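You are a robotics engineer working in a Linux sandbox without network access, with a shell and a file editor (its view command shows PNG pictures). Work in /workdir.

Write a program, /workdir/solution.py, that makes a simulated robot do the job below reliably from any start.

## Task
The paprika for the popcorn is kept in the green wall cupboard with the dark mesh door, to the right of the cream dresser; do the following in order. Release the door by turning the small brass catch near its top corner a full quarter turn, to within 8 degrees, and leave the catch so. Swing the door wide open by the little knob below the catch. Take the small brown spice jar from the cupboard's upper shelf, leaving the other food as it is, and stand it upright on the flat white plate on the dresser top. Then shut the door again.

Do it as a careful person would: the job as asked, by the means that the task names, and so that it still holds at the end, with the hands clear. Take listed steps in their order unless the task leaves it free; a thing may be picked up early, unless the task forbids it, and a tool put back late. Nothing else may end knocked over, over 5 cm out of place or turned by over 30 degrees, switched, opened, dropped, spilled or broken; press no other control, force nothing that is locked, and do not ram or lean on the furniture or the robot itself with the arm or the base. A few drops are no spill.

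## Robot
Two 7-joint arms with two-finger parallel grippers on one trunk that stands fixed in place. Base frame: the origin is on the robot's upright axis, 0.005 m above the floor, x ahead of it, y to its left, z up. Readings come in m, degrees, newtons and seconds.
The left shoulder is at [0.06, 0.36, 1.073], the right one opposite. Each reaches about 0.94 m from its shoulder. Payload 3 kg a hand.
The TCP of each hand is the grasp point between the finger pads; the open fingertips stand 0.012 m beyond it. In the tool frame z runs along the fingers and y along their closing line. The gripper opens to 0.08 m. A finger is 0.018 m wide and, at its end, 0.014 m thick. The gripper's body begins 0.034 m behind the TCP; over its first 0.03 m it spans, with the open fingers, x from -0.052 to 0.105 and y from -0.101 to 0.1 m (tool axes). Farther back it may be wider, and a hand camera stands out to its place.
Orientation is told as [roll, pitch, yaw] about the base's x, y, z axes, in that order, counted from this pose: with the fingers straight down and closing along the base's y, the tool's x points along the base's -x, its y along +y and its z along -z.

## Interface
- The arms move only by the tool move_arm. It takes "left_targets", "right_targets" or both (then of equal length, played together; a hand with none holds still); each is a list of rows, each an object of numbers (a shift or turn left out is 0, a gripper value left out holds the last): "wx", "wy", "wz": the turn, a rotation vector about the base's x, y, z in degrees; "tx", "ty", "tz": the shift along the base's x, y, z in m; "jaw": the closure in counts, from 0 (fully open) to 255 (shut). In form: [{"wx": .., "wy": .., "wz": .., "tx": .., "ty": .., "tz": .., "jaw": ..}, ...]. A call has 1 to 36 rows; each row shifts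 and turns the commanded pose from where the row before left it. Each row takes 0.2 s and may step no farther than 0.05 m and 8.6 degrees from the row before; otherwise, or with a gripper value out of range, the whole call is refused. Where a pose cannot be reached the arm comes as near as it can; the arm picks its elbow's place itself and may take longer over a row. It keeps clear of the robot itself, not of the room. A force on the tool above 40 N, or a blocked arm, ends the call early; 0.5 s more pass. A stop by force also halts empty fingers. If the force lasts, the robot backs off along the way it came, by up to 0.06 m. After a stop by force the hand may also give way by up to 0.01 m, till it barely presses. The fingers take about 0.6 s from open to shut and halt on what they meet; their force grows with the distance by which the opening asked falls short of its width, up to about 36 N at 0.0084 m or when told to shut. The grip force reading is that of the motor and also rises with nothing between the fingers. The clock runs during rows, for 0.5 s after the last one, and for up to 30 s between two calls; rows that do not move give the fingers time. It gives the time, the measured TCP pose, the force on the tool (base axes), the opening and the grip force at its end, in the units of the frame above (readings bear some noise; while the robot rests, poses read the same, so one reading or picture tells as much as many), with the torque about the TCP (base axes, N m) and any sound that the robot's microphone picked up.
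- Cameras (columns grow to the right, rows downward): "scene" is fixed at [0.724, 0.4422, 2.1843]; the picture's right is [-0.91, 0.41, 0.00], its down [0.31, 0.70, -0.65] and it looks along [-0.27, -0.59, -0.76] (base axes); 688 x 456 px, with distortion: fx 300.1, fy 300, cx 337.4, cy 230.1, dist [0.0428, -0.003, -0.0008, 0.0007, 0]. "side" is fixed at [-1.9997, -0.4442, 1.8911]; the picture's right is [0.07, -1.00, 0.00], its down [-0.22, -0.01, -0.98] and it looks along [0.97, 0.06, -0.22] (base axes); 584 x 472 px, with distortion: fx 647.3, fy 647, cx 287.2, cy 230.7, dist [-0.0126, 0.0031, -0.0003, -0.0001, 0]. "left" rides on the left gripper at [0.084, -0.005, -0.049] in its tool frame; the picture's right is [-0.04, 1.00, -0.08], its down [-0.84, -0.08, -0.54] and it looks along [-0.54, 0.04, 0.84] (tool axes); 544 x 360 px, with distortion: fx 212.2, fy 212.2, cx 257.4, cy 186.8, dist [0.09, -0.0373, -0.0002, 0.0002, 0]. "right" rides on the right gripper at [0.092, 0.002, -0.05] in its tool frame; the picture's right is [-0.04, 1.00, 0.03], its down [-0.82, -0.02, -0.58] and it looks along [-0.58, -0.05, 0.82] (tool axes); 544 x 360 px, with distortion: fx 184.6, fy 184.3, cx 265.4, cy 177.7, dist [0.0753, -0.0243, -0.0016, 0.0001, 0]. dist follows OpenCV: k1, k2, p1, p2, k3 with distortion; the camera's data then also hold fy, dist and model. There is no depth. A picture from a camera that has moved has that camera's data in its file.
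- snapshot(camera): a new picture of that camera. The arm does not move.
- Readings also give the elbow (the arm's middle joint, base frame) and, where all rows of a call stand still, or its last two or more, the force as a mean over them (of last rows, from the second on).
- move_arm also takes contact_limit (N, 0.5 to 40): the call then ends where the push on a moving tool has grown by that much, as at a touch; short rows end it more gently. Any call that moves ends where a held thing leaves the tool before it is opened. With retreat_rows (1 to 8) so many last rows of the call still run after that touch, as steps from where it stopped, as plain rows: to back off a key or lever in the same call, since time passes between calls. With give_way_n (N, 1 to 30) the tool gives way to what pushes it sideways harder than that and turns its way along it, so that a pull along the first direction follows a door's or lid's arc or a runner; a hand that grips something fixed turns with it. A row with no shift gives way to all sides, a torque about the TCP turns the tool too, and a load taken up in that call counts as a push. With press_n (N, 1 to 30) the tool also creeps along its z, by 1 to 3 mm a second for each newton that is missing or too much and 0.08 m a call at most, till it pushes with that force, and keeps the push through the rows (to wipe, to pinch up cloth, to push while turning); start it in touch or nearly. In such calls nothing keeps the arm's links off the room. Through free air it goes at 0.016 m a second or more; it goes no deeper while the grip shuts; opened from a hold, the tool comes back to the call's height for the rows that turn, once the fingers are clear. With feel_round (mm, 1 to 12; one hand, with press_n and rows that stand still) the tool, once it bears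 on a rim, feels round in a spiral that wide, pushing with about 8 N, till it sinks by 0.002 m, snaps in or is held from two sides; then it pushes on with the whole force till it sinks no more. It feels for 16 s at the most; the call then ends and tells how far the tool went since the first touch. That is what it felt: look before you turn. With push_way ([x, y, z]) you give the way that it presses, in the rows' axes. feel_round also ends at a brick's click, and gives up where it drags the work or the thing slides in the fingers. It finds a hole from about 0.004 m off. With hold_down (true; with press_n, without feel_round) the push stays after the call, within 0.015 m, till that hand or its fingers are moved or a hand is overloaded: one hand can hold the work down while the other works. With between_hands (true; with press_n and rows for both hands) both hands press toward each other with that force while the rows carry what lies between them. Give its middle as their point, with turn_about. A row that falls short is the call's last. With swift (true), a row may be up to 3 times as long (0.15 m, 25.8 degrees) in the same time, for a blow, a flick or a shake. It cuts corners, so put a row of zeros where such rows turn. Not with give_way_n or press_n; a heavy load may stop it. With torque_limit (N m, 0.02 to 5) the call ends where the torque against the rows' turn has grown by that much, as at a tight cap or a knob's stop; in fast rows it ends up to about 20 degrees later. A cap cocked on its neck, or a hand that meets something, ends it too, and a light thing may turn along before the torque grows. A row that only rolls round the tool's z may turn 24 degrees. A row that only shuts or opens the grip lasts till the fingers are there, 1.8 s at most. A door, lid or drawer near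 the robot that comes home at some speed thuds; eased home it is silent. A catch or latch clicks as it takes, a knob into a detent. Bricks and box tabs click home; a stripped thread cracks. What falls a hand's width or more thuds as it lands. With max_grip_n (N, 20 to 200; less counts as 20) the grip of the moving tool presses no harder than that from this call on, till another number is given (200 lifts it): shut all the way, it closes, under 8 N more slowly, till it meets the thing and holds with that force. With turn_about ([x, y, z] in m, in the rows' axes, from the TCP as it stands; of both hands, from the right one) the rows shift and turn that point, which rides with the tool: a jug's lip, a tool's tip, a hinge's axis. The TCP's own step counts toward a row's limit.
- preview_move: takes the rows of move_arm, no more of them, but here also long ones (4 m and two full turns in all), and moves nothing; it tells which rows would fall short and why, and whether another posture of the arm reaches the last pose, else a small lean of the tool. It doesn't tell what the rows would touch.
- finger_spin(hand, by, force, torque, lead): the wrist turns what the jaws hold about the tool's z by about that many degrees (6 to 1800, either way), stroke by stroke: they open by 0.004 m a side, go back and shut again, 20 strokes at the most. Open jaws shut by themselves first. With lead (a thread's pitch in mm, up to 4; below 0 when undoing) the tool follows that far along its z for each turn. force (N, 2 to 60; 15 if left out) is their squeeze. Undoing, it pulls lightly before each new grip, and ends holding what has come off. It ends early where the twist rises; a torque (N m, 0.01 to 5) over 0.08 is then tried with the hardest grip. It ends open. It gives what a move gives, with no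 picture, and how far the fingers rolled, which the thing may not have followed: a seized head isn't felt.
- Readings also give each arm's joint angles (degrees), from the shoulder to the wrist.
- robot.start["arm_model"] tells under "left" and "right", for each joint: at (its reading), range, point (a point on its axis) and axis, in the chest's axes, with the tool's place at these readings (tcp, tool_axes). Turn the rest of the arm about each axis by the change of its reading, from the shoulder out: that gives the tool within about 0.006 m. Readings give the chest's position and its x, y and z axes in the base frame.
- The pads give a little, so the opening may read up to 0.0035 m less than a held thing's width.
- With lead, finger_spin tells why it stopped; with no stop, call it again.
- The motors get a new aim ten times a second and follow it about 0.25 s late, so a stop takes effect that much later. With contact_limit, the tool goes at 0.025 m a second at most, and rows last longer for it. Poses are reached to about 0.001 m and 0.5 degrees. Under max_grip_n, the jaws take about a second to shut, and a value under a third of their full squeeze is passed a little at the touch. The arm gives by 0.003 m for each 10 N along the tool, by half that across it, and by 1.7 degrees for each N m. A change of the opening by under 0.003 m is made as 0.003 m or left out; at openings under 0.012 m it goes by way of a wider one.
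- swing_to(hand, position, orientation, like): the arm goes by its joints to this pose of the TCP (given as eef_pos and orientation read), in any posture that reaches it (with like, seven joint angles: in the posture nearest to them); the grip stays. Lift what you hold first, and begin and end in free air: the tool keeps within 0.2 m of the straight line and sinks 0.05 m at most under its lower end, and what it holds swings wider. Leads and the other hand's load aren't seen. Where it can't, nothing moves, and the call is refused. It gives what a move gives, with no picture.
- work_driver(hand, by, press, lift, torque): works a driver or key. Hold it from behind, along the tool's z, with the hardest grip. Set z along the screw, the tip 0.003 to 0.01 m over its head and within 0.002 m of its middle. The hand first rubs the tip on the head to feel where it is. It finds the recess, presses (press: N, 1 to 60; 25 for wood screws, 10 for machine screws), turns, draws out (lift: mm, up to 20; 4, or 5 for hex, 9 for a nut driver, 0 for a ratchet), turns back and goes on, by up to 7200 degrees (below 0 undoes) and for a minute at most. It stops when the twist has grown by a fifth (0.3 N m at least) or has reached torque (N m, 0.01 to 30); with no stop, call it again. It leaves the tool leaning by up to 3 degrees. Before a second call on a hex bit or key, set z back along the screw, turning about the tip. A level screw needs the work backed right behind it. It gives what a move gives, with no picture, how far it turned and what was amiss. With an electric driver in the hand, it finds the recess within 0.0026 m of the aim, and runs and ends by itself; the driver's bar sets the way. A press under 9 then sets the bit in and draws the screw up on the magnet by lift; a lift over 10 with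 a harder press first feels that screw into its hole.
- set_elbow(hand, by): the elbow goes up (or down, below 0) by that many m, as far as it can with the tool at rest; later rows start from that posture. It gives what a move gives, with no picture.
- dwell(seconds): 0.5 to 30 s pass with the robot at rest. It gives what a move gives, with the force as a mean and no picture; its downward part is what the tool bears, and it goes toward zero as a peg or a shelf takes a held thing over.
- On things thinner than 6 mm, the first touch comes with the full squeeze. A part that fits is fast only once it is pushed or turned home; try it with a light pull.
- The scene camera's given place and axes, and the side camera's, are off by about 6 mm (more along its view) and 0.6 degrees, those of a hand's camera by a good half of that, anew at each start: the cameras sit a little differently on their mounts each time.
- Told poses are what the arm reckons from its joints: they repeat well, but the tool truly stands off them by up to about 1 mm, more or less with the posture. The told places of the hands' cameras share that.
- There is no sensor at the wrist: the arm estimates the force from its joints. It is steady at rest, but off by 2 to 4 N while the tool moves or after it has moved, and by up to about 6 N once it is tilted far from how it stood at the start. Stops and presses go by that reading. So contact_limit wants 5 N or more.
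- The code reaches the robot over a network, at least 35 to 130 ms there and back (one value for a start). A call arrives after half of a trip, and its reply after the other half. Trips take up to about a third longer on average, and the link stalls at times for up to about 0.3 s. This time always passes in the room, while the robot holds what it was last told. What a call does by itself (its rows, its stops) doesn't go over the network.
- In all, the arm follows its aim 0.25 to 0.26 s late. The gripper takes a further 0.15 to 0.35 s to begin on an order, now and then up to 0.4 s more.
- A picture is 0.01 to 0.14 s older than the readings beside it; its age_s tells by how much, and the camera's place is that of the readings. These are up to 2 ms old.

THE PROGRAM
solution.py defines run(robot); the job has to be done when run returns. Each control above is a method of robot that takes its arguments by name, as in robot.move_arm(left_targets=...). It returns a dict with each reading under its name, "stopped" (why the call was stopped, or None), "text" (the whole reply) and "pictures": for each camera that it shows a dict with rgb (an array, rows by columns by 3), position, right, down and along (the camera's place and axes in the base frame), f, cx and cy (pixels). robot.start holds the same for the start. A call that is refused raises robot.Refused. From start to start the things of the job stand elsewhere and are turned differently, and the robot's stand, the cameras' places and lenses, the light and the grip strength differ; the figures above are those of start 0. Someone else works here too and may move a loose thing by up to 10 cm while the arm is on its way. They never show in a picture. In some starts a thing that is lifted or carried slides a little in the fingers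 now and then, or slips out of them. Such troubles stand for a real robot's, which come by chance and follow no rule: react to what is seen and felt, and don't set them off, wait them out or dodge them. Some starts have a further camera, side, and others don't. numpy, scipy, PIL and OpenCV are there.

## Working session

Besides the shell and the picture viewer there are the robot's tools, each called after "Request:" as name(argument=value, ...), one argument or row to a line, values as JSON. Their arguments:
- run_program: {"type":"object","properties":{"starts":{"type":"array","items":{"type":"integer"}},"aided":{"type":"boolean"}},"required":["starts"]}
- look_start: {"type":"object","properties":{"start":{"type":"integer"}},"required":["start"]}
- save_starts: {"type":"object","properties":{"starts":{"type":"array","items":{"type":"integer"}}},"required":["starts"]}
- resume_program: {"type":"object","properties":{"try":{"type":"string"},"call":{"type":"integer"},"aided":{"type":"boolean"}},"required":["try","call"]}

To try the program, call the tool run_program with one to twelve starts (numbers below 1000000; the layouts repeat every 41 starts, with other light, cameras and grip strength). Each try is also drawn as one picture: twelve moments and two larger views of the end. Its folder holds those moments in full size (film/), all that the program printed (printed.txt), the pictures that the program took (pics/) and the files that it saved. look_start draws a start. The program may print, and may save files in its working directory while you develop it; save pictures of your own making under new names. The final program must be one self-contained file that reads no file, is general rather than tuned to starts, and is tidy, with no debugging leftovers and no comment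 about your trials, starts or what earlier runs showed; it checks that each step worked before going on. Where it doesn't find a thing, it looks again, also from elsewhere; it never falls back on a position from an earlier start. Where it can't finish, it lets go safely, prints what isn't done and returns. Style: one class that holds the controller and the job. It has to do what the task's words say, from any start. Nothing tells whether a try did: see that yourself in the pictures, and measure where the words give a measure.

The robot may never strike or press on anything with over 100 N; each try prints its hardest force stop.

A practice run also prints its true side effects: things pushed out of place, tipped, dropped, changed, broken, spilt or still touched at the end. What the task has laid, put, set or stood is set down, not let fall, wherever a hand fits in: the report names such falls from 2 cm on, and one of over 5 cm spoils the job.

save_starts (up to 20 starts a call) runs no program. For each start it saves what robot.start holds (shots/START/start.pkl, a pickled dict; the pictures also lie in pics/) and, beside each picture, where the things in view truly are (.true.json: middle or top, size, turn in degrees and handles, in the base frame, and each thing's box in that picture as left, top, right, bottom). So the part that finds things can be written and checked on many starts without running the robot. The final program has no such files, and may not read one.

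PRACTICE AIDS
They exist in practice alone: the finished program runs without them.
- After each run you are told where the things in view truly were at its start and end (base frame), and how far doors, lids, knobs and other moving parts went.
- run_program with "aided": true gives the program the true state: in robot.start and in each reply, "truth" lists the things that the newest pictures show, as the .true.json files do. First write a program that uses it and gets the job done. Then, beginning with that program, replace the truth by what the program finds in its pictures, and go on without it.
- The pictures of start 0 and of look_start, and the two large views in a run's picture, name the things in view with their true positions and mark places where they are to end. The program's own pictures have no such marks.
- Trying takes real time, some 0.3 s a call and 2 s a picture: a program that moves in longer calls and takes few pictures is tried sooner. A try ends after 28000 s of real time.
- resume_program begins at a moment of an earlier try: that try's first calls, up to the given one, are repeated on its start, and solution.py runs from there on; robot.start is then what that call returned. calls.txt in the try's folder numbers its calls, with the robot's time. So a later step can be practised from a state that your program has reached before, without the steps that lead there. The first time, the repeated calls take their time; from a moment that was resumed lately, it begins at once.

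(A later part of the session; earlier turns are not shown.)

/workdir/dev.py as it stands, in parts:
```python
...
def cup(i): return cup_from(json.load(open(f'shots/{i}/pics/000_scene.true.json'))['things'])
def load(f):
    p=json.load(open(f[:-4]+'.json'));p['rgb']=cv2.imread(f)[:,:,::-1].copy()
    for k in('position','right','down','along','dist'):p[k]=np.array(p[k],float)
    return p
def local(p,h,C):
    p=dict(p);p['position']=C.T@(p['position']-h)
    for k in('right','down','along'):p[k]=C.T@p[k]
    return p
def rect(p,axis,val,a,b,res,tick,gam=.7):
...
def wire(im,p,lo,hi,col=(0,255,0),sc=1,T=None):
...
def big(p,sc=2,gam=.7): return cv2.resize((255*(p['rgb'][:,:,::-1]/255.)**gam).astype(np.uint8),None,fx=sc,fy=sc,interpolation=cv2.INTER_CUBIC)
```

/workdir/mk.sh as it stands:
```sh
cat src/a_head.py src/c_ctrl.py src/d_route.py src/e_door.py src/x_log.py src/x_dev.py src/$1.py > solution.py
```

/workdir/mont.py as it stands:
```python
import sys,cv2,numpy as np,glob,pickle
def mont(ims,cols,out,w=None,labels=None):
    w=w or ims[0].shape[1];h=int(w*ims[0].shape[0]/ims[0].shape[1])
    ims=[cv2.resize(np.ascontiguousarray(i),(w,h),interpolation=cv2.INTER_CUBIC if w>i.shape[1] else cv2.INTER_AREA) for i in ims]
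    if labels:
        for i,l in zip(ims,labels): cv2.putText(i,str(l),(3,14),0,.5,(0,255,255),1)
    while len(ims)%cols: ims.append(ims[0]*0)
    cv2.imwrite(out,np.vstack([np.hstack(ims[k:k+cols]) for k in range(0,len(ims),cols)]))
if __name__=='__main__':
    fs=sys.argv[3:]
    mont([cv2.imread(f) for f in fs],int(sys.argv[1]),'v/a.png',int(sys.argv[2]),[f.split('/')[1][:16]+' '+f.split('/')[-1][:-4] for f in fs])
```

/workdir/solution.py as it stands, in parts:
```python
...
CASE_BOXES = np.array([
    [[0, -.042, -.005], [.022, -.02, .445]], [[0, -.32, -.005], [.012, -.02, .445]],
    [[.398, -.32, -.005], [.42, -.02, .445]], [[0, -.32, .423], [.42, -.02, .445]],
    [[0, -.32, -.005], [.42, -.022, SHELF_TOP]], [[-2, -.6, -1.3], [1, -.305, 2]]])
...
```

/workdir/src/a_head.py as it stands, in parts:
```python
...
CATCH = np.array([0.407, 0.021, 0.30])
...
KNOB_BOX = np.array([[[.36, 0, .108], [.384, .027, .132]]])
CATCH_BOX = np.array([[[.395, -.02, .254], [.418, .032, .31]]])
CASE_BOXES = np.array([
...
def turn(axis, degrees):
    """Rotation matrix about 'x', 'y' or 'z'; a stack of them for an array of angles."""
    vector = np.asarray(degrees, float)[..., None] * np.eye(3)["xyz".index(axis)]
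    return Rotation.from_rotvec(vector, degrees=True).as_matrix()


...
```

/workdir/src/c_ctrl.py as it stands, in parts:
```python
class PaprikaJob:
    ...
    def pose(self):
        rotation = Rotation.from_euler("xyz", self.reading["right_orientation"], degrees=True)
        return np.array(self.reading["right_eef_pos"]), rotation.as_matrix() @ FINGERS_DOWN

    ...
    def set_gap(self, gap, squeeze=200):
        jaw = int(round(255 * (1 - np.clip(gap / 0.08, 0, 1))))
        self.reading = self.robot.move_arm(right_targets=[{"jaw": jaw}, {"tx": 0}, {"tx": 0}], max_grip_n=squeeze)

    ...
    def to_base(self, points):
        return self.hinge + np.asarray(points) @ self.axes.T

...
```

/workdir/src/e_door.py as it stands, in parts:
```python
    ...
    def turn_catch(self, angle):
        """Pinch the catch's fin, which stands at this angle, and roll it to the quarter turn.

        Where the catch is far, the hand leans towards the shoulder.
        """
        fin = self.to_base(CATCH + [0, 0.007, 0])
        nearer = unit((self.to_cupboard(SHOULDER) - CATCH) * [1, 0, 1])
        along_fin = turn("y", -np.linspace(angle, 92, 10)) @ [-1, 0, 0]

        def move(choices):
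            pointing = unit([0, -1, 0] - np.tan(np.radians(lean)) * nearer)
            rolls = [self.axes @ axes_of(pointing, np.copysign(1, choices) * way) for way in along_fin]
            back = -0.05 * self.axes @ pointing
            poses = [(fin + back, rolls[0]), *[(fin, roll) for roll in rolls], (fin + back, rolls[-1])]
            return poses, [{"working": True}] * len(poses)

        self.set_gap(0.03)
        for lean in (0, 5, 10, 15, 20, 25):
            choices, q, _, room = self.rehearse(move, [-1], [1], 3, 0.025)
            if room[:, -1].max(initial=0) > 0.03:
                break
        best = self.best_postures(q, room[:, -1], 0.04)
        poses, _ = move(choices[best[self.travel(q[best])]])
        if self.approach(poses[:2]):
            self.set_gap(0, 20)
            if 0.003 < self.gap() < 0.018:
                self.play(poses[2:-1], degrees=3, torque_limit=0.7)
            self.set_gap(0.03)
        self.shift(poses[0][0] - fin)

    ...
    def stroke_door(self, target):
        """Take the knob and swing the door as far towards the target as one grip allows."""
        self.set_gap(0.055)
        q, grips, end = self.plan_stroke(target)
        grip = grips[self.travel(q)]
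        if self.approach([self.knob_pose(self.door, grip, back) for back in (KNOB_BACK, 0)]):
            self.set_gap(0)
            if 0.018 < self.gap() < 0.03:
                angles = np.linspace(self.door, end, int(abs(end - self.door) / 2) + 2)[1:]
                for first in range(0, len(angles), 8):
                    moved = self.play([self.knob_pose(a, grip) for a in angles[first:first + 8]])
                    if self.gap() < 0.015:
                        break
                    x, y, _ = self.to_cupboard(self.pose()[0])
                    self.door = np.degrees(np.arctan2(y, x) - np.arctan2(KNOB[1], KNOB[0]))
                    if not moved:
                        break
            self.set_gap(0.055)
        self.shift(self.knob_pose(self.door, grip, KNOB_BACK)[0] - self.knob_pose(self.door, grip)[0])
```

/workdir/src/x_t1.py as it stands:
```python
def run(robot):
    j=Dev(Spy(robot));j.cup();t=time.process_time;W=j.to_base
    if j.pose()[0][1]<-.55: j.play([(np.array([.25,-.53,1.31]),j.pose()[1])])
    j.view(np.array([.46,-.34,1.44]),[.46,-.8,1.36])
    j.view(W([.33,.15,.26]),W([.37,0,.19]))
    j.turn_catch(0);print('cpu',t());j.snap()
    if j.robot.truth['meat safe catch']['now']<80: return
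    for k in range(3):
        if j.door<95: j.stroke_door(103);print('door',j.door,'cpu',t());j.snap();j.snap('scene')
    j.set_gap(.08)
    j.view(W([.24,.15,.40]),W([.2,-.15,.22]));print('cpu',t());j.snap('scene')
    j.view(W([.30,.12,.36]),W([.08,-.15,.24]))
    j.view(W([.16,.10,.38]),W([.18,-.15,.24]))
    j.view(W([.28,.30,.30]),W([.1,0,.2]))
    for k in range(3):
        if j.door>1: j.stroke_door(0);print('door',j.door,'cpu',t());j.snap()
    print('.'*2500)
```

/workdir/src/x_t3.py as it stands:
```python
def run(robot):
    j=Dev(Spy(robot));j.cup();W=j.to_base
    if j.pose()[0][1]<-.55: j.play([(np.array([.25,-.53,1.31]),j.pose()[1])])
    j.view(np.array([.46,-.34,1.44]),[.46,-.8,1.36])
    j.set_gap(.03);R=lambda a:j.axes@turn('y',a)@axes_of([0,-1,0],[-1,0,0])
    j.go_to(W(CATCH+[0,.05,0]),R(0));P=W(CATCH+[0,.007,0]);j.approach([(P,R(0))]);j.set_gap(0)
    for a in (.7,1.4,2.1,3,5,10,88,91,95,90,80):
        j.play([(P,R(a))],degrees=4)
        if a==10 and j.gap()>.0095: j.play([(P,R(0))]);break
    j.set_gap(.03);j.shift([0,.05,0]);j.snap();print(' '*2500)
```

```bash
cd /workdir && python3 - <<'E'
s=open('/workdir/src/e_door.py').read()
s=s.replace("""turn("y", -np.linspace(angle, 92, 10))""","""turn("y", np.linspace(angle, 92, 10))""").replace("degrees=3, torque_limit=0.7)","degrees=4)")
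s=s.replace("""        fin = self.to_base(CATCH + [0, 0.007, 0])
""","").replace("""@ [-1, 0, 0]

""","""@ [-1, 0, 0]
        arc = self.to_base(CATCH + [0, 0.006, 0] + 0.014 * along_fin)

""").replace("""[(fin + back, rolls[0]), *[(fin, roll) for roll in rolls], (fin + back, rolls[-1])]""","""[(arc[0] + back, rolls[0]), *zip(arc, rolls), (arc[-1] + back, rolls[-1])]""")
s=s.replace("self.set_gap(0, 20)","self.set_gap(0)").replace("poses[0][0] - fin","poses[0][0] - arc[0]")
open('/workdir/src/e_door.py','w').write(s)
s=open('/workdir/src/a_head.py').read()
s=s.replace("[[[.395, -.02, .254], [.418, .032, .31]]]","[[[.395, -.02, .29], [.418, .032, .346]]]")
open('/workdir/src/a_head.py','w').write(s)
s=open('/workdir/src/x_t1.py').read()
s=s.replace("'.'*2500","' '*2500")
open('/workdir/src/x_t1.py','w').write(s)
E
sh mk.sh x_t1
cat > pr.sh <<'E'
sed 's/ t[0-9.]* / /; s/stops so far.*N //; s/; the commanded pose.*//; s/ *$//' runs/$1/printed.txt | cut -c1-${2:-200}
E
```

```text
(no output)
```

Request:
run_program(
  starts=[0],
  aided=true,
)

```text
start 0: the program ran to its end; ended at 154 s after 69 calls; force stops 0; side effects: none; picture: runs/012_start0/film.png
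truly, at the start (base frame, m): meat safe catch middle [0.557, -0.83, 1.495], turned to -0.0 degrees (shut 0.0, open 90.0); meat safe door middle [0.36, -0.838, 1.415], turned to 0.0 degrees (shut 0.0, open 105.0); spice jar middle [0.334, -0.873, 1.464], turned -70.0 degrees; enamel plate middle [0.633, 0.046, 0.865], turned -3.0 degrees; cheese wheel middle [0.301, -0.924, 1.249], turned -172.0 degrees; grater crank middle [0.677, 0.424, 0.943], turned to 0.0 degrees (shut 0.0, open 360.0); dry salami middle [0.464, -0.905, 1.445], turned 174.0 degrees; sunflower oil bottle middle [0.945, 0.327, 1.552], turned -93.0 degrees; ham sandwich middle [0.467, -0.961, 1.228]
truly, at the end (base frame, m): meat safe catch middle [0.572, -0.831, 1.511], turned to 90.0 degrees (shut 0.0, open 90.0); meat safe door middle [0.36, -0.838, 1.415], turned to -0.0 degrees (shut 0.0, open 105.0); spice jar middle [0.334, -0.873, 1.464], turned -70.0 degrees; enamel plate middle [0.633, 0.046, 0.865], turned -3.0 degrees; dry salami middle [0.464, -0.905, 1.445], turned 174.0 degrees; ham sandwich middle [0.467, -0.961, 1.228]; dry salami middle [0.467, -0.988, 1.445], turned 179.0 degrees; cheese wheel middle [0.301, -0.924, 1.249], turned -172.0 degrees; dry salami middle [0.468, -1.076, 1.445], turned -169.0 degrees; tea ball drawer middle [0.863, -0.698, 1.311], slid to 0.0 (shut 0.0, open 0.122); grater crank middle [0.677, 0.424, 0.943], turned to 0.0 degrees (shut 0.0, open 360.0); napkin ring drawer middle [0.87, -0.586, 1.311], slid to 0.0 (shut 0.0, open 0.122); dial scale pan middle [0.693, -0.529, 1.053], slid to 0.0 (shut 0.0, open 0.03); sunflower oil bottle middle [0.945, 0.327, 1.552], turned -93.0 degrees
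truly, parts that move: meat safe catch turns from 0 (shut) to 90 (open) degrees: -0 at the start, -0 to 90 on the way, 90 at the end; meat safe door turns from 0 (shut) to 105 (open) degrees: 0 at the start, 0 to 103 on the way, -0 at the end; grater crank turns from 0 (shut) to 360 (open) degrees: 0 at the start, 0 to 0 on the way, 0 at the end; dial scale pan slides from 0 (shut) to 30 (open) mm: 0 at the start, 0 to 0 on the way, 0 at the end; egg cup drawer slides from 0 (shut) to 122 (open) mm: 0 at the start, 0 to 0 on the way, 0 at the end; napkin ring drawer slides from 0 (shut) to 122 (open) mm: 0 at the start, 0 to 0 on the way, 0 at the end; tea ball drawer slides from 0 (shut) to 122 (open) mm: 0 at the start, 0 to 0 on the way, 0 at the end; calendar weekday dial turns from 0 (shut) to 270 (open) degrees: 246.6 at the start, 246.6 to 246.6 on the way, 246.6 at the end
```

```bash
cd /workdir && sh pr.sh 012_start0 | sed 's/ T\[[^]]*\]//; s/ p\[[^]]*\]//'
```

```text
  1 move_ [6] q[-59,-50,9,125,7,105,-52] F[-0.6,-0.5,0.2] g0.0801 [-0.0, 0.0]
  2 move_ [23] q[-54,-49,55,136,-79,79,-76] F[0.2,0,-0.1] g0.0801 [-0.0, 0.0]
view True
  4 move_ [12] q[-70,-18,34,119,-110,47,-60] F[1.7,0.3,0.8] g0.0801 [-0.0, 0.0]
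view True
  6 move_ [3,200] q[-70,-18,33,119,-110,47,-60] F[0.6,1.2,0.4] g0.0297 [-0.0, 0.0]
  7 move_ [21] q[-61,1,38,86,-89,70,-4] F[0.7,1.5,0.1] g0.0297 [-0.0, 0.0]
  8 move_ [7,12] q[-62,6,36,81,-92,66,-5] F[-0.3,1.8,0.3] g0.0297 [-0.0, 0.0]
  9 move_ [3,200] q[-62,6,36,81,-92,66,-4] F[-0.7,1.7,0.6] g0.0078 [0.0, 0.0]
  10 move_ [27] q[-61,11,38,75,-94,70,-98] F[-5.9,0.4,-2.0] g0.0081 [90.0, 0.0]
  11 move_ [3,200] q[-61,11,38,75,-93,70,-98] F[-0.8,-0.5,0.9] g0.03 [90.0, 0.0]
  12 move_ [3] q[-59,6,39,80,-92,73,-98] F[-2,-0.6,1.8] g0.03 [90.0, 0.0]
cpu 1.60749935
  14 move_ [3,200] q[-59,6,39,80,-92,73,-98] F[-2,-0.6,1.7] g0.0549 [90.0, 0.0]
  15 move_ [21] q[-57,-30,68,99,-81,83,-76] F[-0.9,1,1.9] g0.0549 [90.0, 0.0]
  16 set_e [-0.017500836275483374] q[-62,-36,67,99,-76,77,-77] F[0.5,0.8,0.7] g0.0549 [90.0, 0.0]
  17 set_e [-0.05529413210723111] q[-72,-52,62,101,-58,63,-82] F[1.6,1.1,1.8] g0.0549 [90.0, 0.0]
  18 move_ [29] q[-89,-31,63,112,-16,36,1] F[-0.9,1.5,1.8] g0.0549 [90.0, 0.0]
  19 move_ [20] q[-101,-24,54,122,24,9,58] F[0.3,0.7,-0.9] g0.0549 [90.0, 0.0]
  20 move_ [7,12] q[-118,-17,70,117,16,6,64] F[0.1,2.6,-1.0] g0.0549 [90.0, 0.0]
  21 move_ [3,200] q[-118,-17,70,117,16,6,64] F[0.2,2.4,-0.6] g0.0255 [90.0, 0.0]
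  22 move_ [8] q[-66,-21,31,130,40,5,32] F[0.9,-0.1,-1.1] g0.0255 [90.0, 15.9]
  23 move_ [8] q[-45,-36,15,140,56,16,10] F[0.7,-1.8,-2.7] g0.0255 [90.0, 31.7]
  24 move_ [8] q[-38,-55,6,151,56,33,2] F[0.5,1.4,-0.1] g0.0255 [90.0, 47.6]
  25 move_ [8] q[-35,-73,-6,157,47,55,0] F[1.5,0.9,0.9] g0.0255 [90.0, 63.4]
  26 move_ [8] q[-34,-85,-20,156,37,79,-2] F[2.3,4.5,1.5] g0.0255 [90.0, 79.2]
  27 move_ [8] q[-36,-85,-34,146,31,105,-10] F[1,3.4,-0.3] g0.0255 [90.0, 95.2]
  28 move_ [4] q[-32,-85,-40,140,27,115,-11] F[-0.3,3.9,0.8] g0.0255 [90.0, 103.0]
  29 move_ [3,200] q[-32,-85,-40,140,28,115,-11] F[0.7,1.8,-1.8] g0.0546 [90.0, 103.0]
  30 move_ [3] q[-40,-84,-43,138,26,125,-16] F[1.6,1.7,0.0] g0.0546 [90.0, 103.0]
door 103.04033749963706 cpu 3.142978729
  33 move_ [3,200] q[-40,-84,-43,138,26,125,-16] F[1.4,1.5,-0.3] g0.0801 [90.0, 103.0]
  34 move_ [24] q[-25,-72,-23,96,5,104,-37] F[-0.4,0.5,-2.3] g0.0801 [90.0, 103.0]
  35 move_ [24] q[-31,-38,16,69,-3,62,-52] F[-1.4,0.7,-1.5] g0.0801 [90.0, 103.0]
  36 move_ [27] q[-79,-30,34,111,-76,55,-94] F[0.8,3.8,1.7] g0.0801 [90.0, 103.0]
  37 move_ [1] q[-79,-30,34,111,-76,55,-94] F[1.4,2.6,0.6] g0.0801 [90.0, 103.0]
view True
cpu 3.940354479
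  40 move_ [13] q[-101,-27,60,96,-80,92,-95] F[0.9,2.3,1.9] g0.0801 [90.0, 103.0]
  41 set_e [-0.05955793146420252] q[-120,-48,58,98,-58,74,-101] F[0.2,0.9,2.6] g0.0801 [90.0, 103.0]
  42 set_e [-0.03303853069989371] q[-128,-58,55,99,-45,65,-106] F[0.1,2.4,1.9] g0.0801 [90.0, 103.0]
  43 move_ [6] q[-140,-59,67,98,-47,62,-100] F[0.9,1.5,3.3] g0.0801 [90.0, 103.0]
  44 set_e [0.016381377508992264] q[-138,-54,69,98,-52,65,-98] F[0.2,1.7,2.1] g0.0801 [90.0, 103.0]
  45 move_ [1] q[-138,-54,70,97,-52,66,-98] F[0.2,2.6,2.5] g0.0801 [90.0, 103.0]
  46 move_ [1] q[-138,-54,70,97,-52,66,-98] F[0.3,2.4,2.5] g0.0801 [90.0, 103.0]
view True
  48 move_ [8] q[-109,-44,33,122,-69,8,-92] F[0.6,0.5,0.7] g0.0801 [90.0, 103.0]
view True
  50 move_ [8] q[-108,-70,59,122,-49,64,-97] F[0.2,0.1,2.0] g0.0801 [90.0, 103.0]
view True
  52 move_ [3,200] q[-108,-70,60,122,-49,64,-97] F[0.9,1.1,1.1] g0.0549 [90.0, 103.0]
  53 move_ [29] q[-101,-78,-7,118,-55,52,-48] F[1.8,1.7,1.8] g0.0549 [90.0, 103.0]
  54 move_ [24] q[-80,-60,-39,136,-16,91,-35] F[-0.7,1.5,-0.4] g0.0549 [90.0, 103.0]
  55 move_ [9] q[-71,-52,-44,130,18,128,-28] F[-1.3,0,-1.6] g0.0549 [90.0, 103.0]
  56 set_e [0.024221415566464618] q[-80,-46,-39,130,19,130,-37] F[-1.6,1.2,-0.1] g0.0549 [90.0, 103.0]
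  57 move_ [6] q[-69,-56,-36,128,31,136,-52] F[0.3,0.1,-0.6] g0.0549 [90.0, 103.0]
  58 move_ [7,12] q[-72,-62,-30,137,35,133,-51] F[-0.2,-0.3,0.0] g0.0549 [90.0, 103.0]
  59 move_ [3,200] q[-72,-62,-30,136,35,133,-51] F[-1.4,2.2,2.7] g0.0255 [90.0, 103.0]
  60 move_ [8] q[-86,-72,-14,148,52,120,-39] F[0.5,6.2,-0.4] g0.0255 [90.0, 87.2]
  61 move_ [8] q[-93,-80,4,153,70,106,-28] F[0,4.1,-1.2] g0.0255 [90.0, 71.3]
  62 move_ [8] q[-100,-82,24,151,86,91,-17] F[-0.7,5.1,-0.5] g0.0255 [90.0, 55.4]
  63 move_ [8] q[-110,-80,40,143,96,76,-8] F[0,4,-0.1] g0.0255 [90.0, 39.6]
  64 move_ [8] q[-124,-79,52,130,99,65,4] F[-0.3,2.6,0.2] g0.0255 [90.0, 23.7]
  65 move_ [8] q[-141,-79,60,116,97,57,18] F[0.7,2.8,0.1] g0.0255 [90.0, 7.9]
  66 move_ [4] q[-150,-79,62,108,94,54,27] F[2.1,3.7,0.5] g0.0255 [90.0, -0.0] heard: click
  67 move_ [3,200] q[-150,-79,62,108,94,54,27] F[2.1,1.9,0.7] g0.0546 [90.0, -0.0]
  68 move_ [3] q[-144,-80,57,113,90,57,27] F[1.5,1.2,1.2] g0.0546 [90.0, -0.0]
door -0.1139740702036269 cpu 7.151339338
```

```bash
cd /workdir && python3 - <<'E'
from dev import *
import solution as M
h,C=cup(0);ims=[]
for k in (5,7,8,9):
    d=pickle.load(open(f'runs/012_start0/snap{k:02d}.pkl','rb'));p=local(d['pic'],h,C);im=big(p,2,.55)
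    if k==5: print([k for k in d['s'] if 'left' not in k])
    o=im.copy()
    for b in M.CASE_BOXES[:5]: wire(o,p,*b,sc=2)
    ims.append(cv2.addWeighted(im,.7,o,.3,0))
mont(ims,2,'v/a.png',950)
E
```

```text
['stopped', 'text', 'time_s', 'right_eef_pos', 'right_orientation', 'right_wrist_force', 'right_mean force', 'right_wrist_torque', 'right_finger_gap', 'right_gripper_force', 'right_joint angles', 'right_elbow', "right joints allow a turn about the tool's z of", 'chest position', 'chest axes', 'truth']
```

View /workdir/v/a.png

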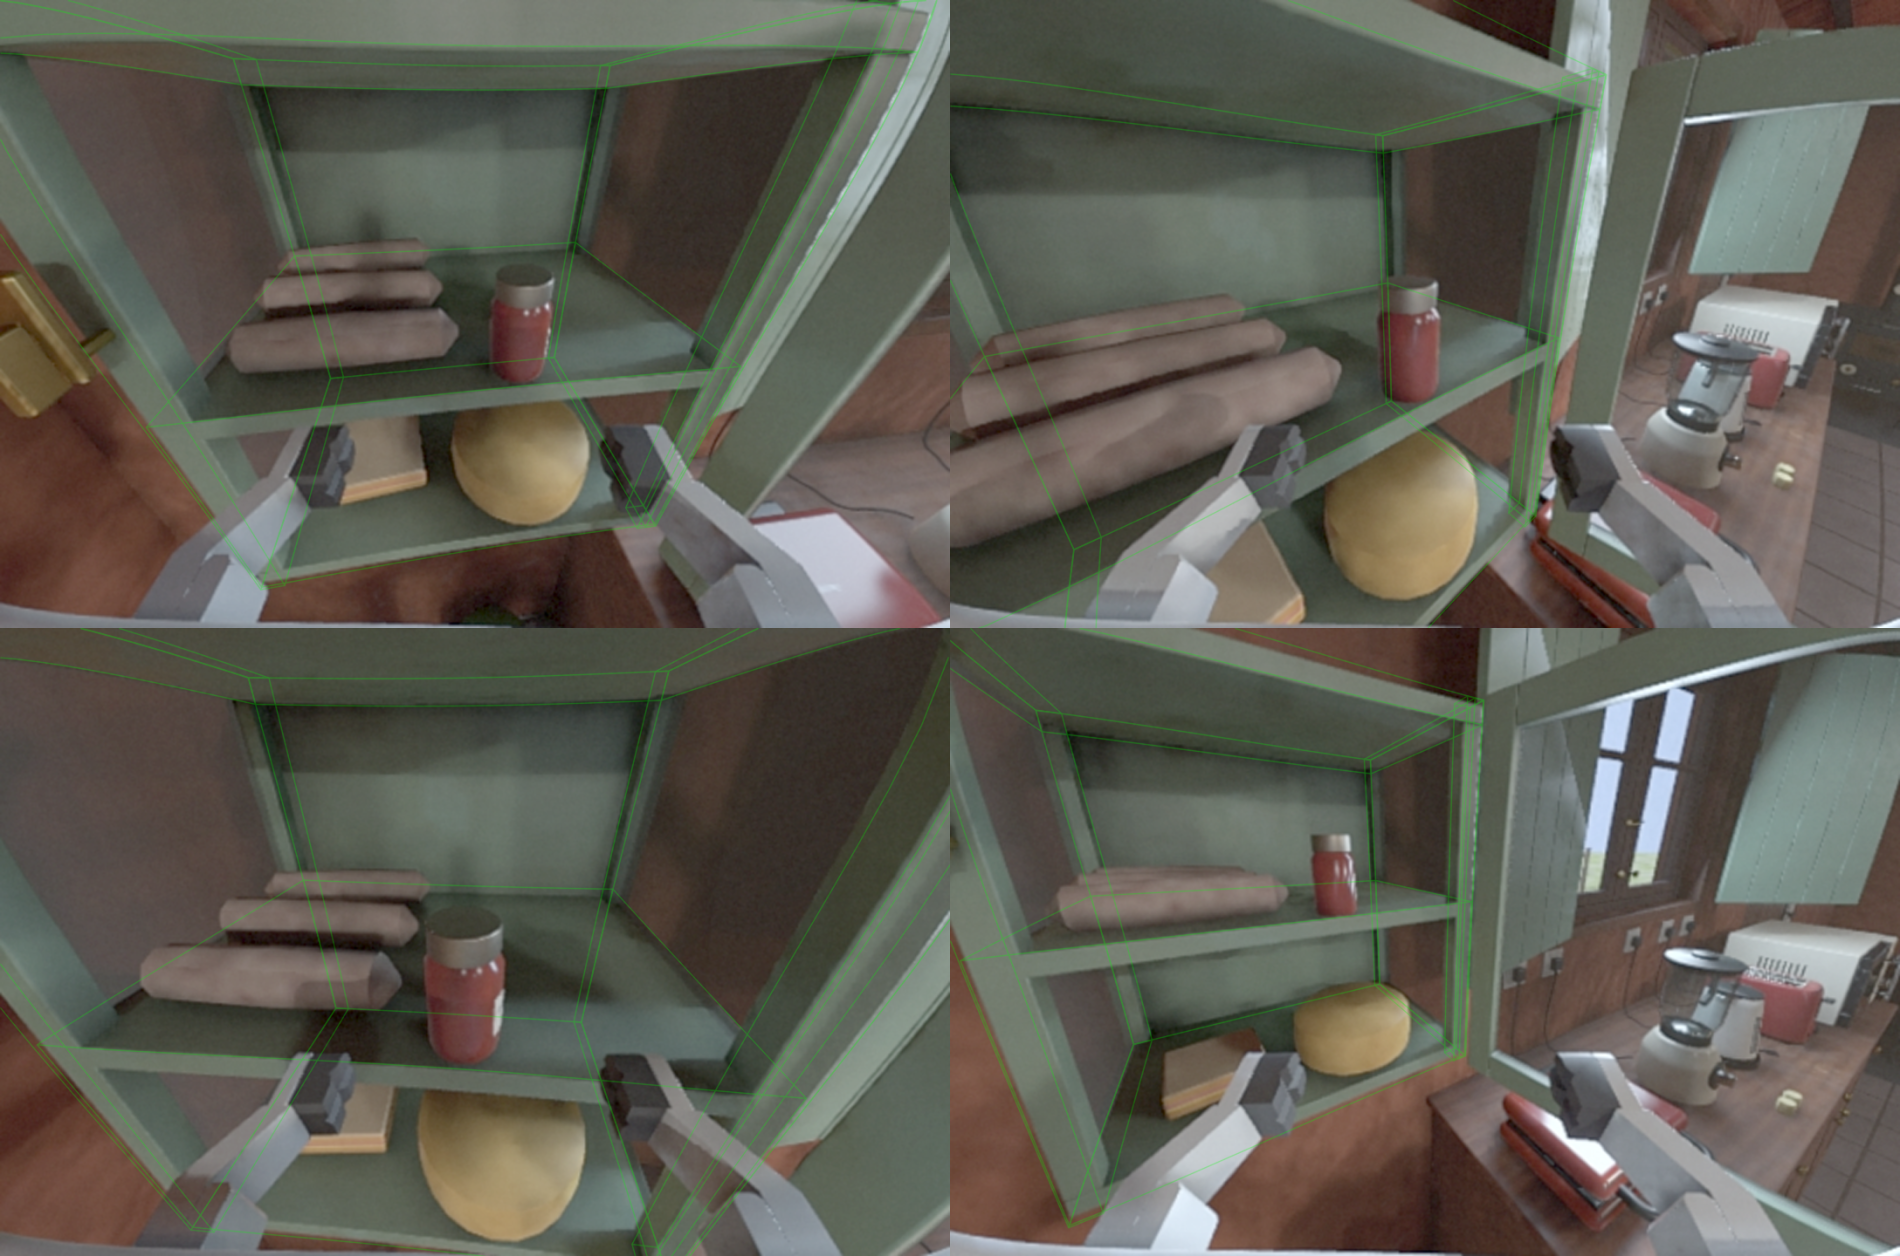

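```bash
cd /workdir && python3 - <<'E'
from dev import *
h,C=cup(0);P={k:local(pickle.load(open(f'runs/012_start0/snap{k:02d}.pkl','rb'))['pic'],h,C) for k in (5,7,8,9)}
a=[rect(P[k],1,-.02,(-.03,.45),(.18,.48),.0006,.02,.55) for k in (5,9)]
b=[rect(P[k],2,.228,(-.03,.45),(-.31,-.01),.0006,.02,.5) for k in (5,8)]
mont(a+b,2,'v/a.png')
d=pickle.load(open(f'runs/012_start0/snap05.pkl','rb'));print(d['s']['text'])
E
```

```text
time_s: 95.8
left_eef_pos: [0.5733, 0.3596, 1.3063]
left_orientation: [0.1, -0.1, -0.2]
left_wrist_force: [0.9, 1.3, 2.3]
left_mean force: [0.83, 1.18, 2.26]
left_wrist_torque: [-0.21, -0.04, 0.15]
left_finger_gap: 0.0801
left_gripper_force: 0.1
left_joint angles: [4.0, -5.8, -3.6, 90.5, -0.4, 95.2, 0.2]
left_elbow: [0.11, 0.3618, 1.396]
right_eef_pos: [0.3995, -0.7378, 1.5077]
right_orientation: [153.0, 85.2, -129.8]
right_wrist_force: [1.4, 2.6, 0.6]
right_mean force: [1.36, 2.44, 0.44]
right_wrist_torque: [0.43, -0.02, -0.22]
right_finger_gap: 0.0801
right_gripper_force: 0.0
right_joint angles: [-78.6, -29.6, 33.8, 110.9, -76.3, 55.4, -94.4]
right_elbow: [0.0859, -0.2559, 1.3821]
right joints allow a turn about the tool's z of: [290.0, -110.0]
chest position: [0.0, -0.0002, 1.0729]
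chest axes: [[1.0, 0.0, 0.0], [0.0, 1.0, 0.0], [0.0, 0.0, 1.0]]
```

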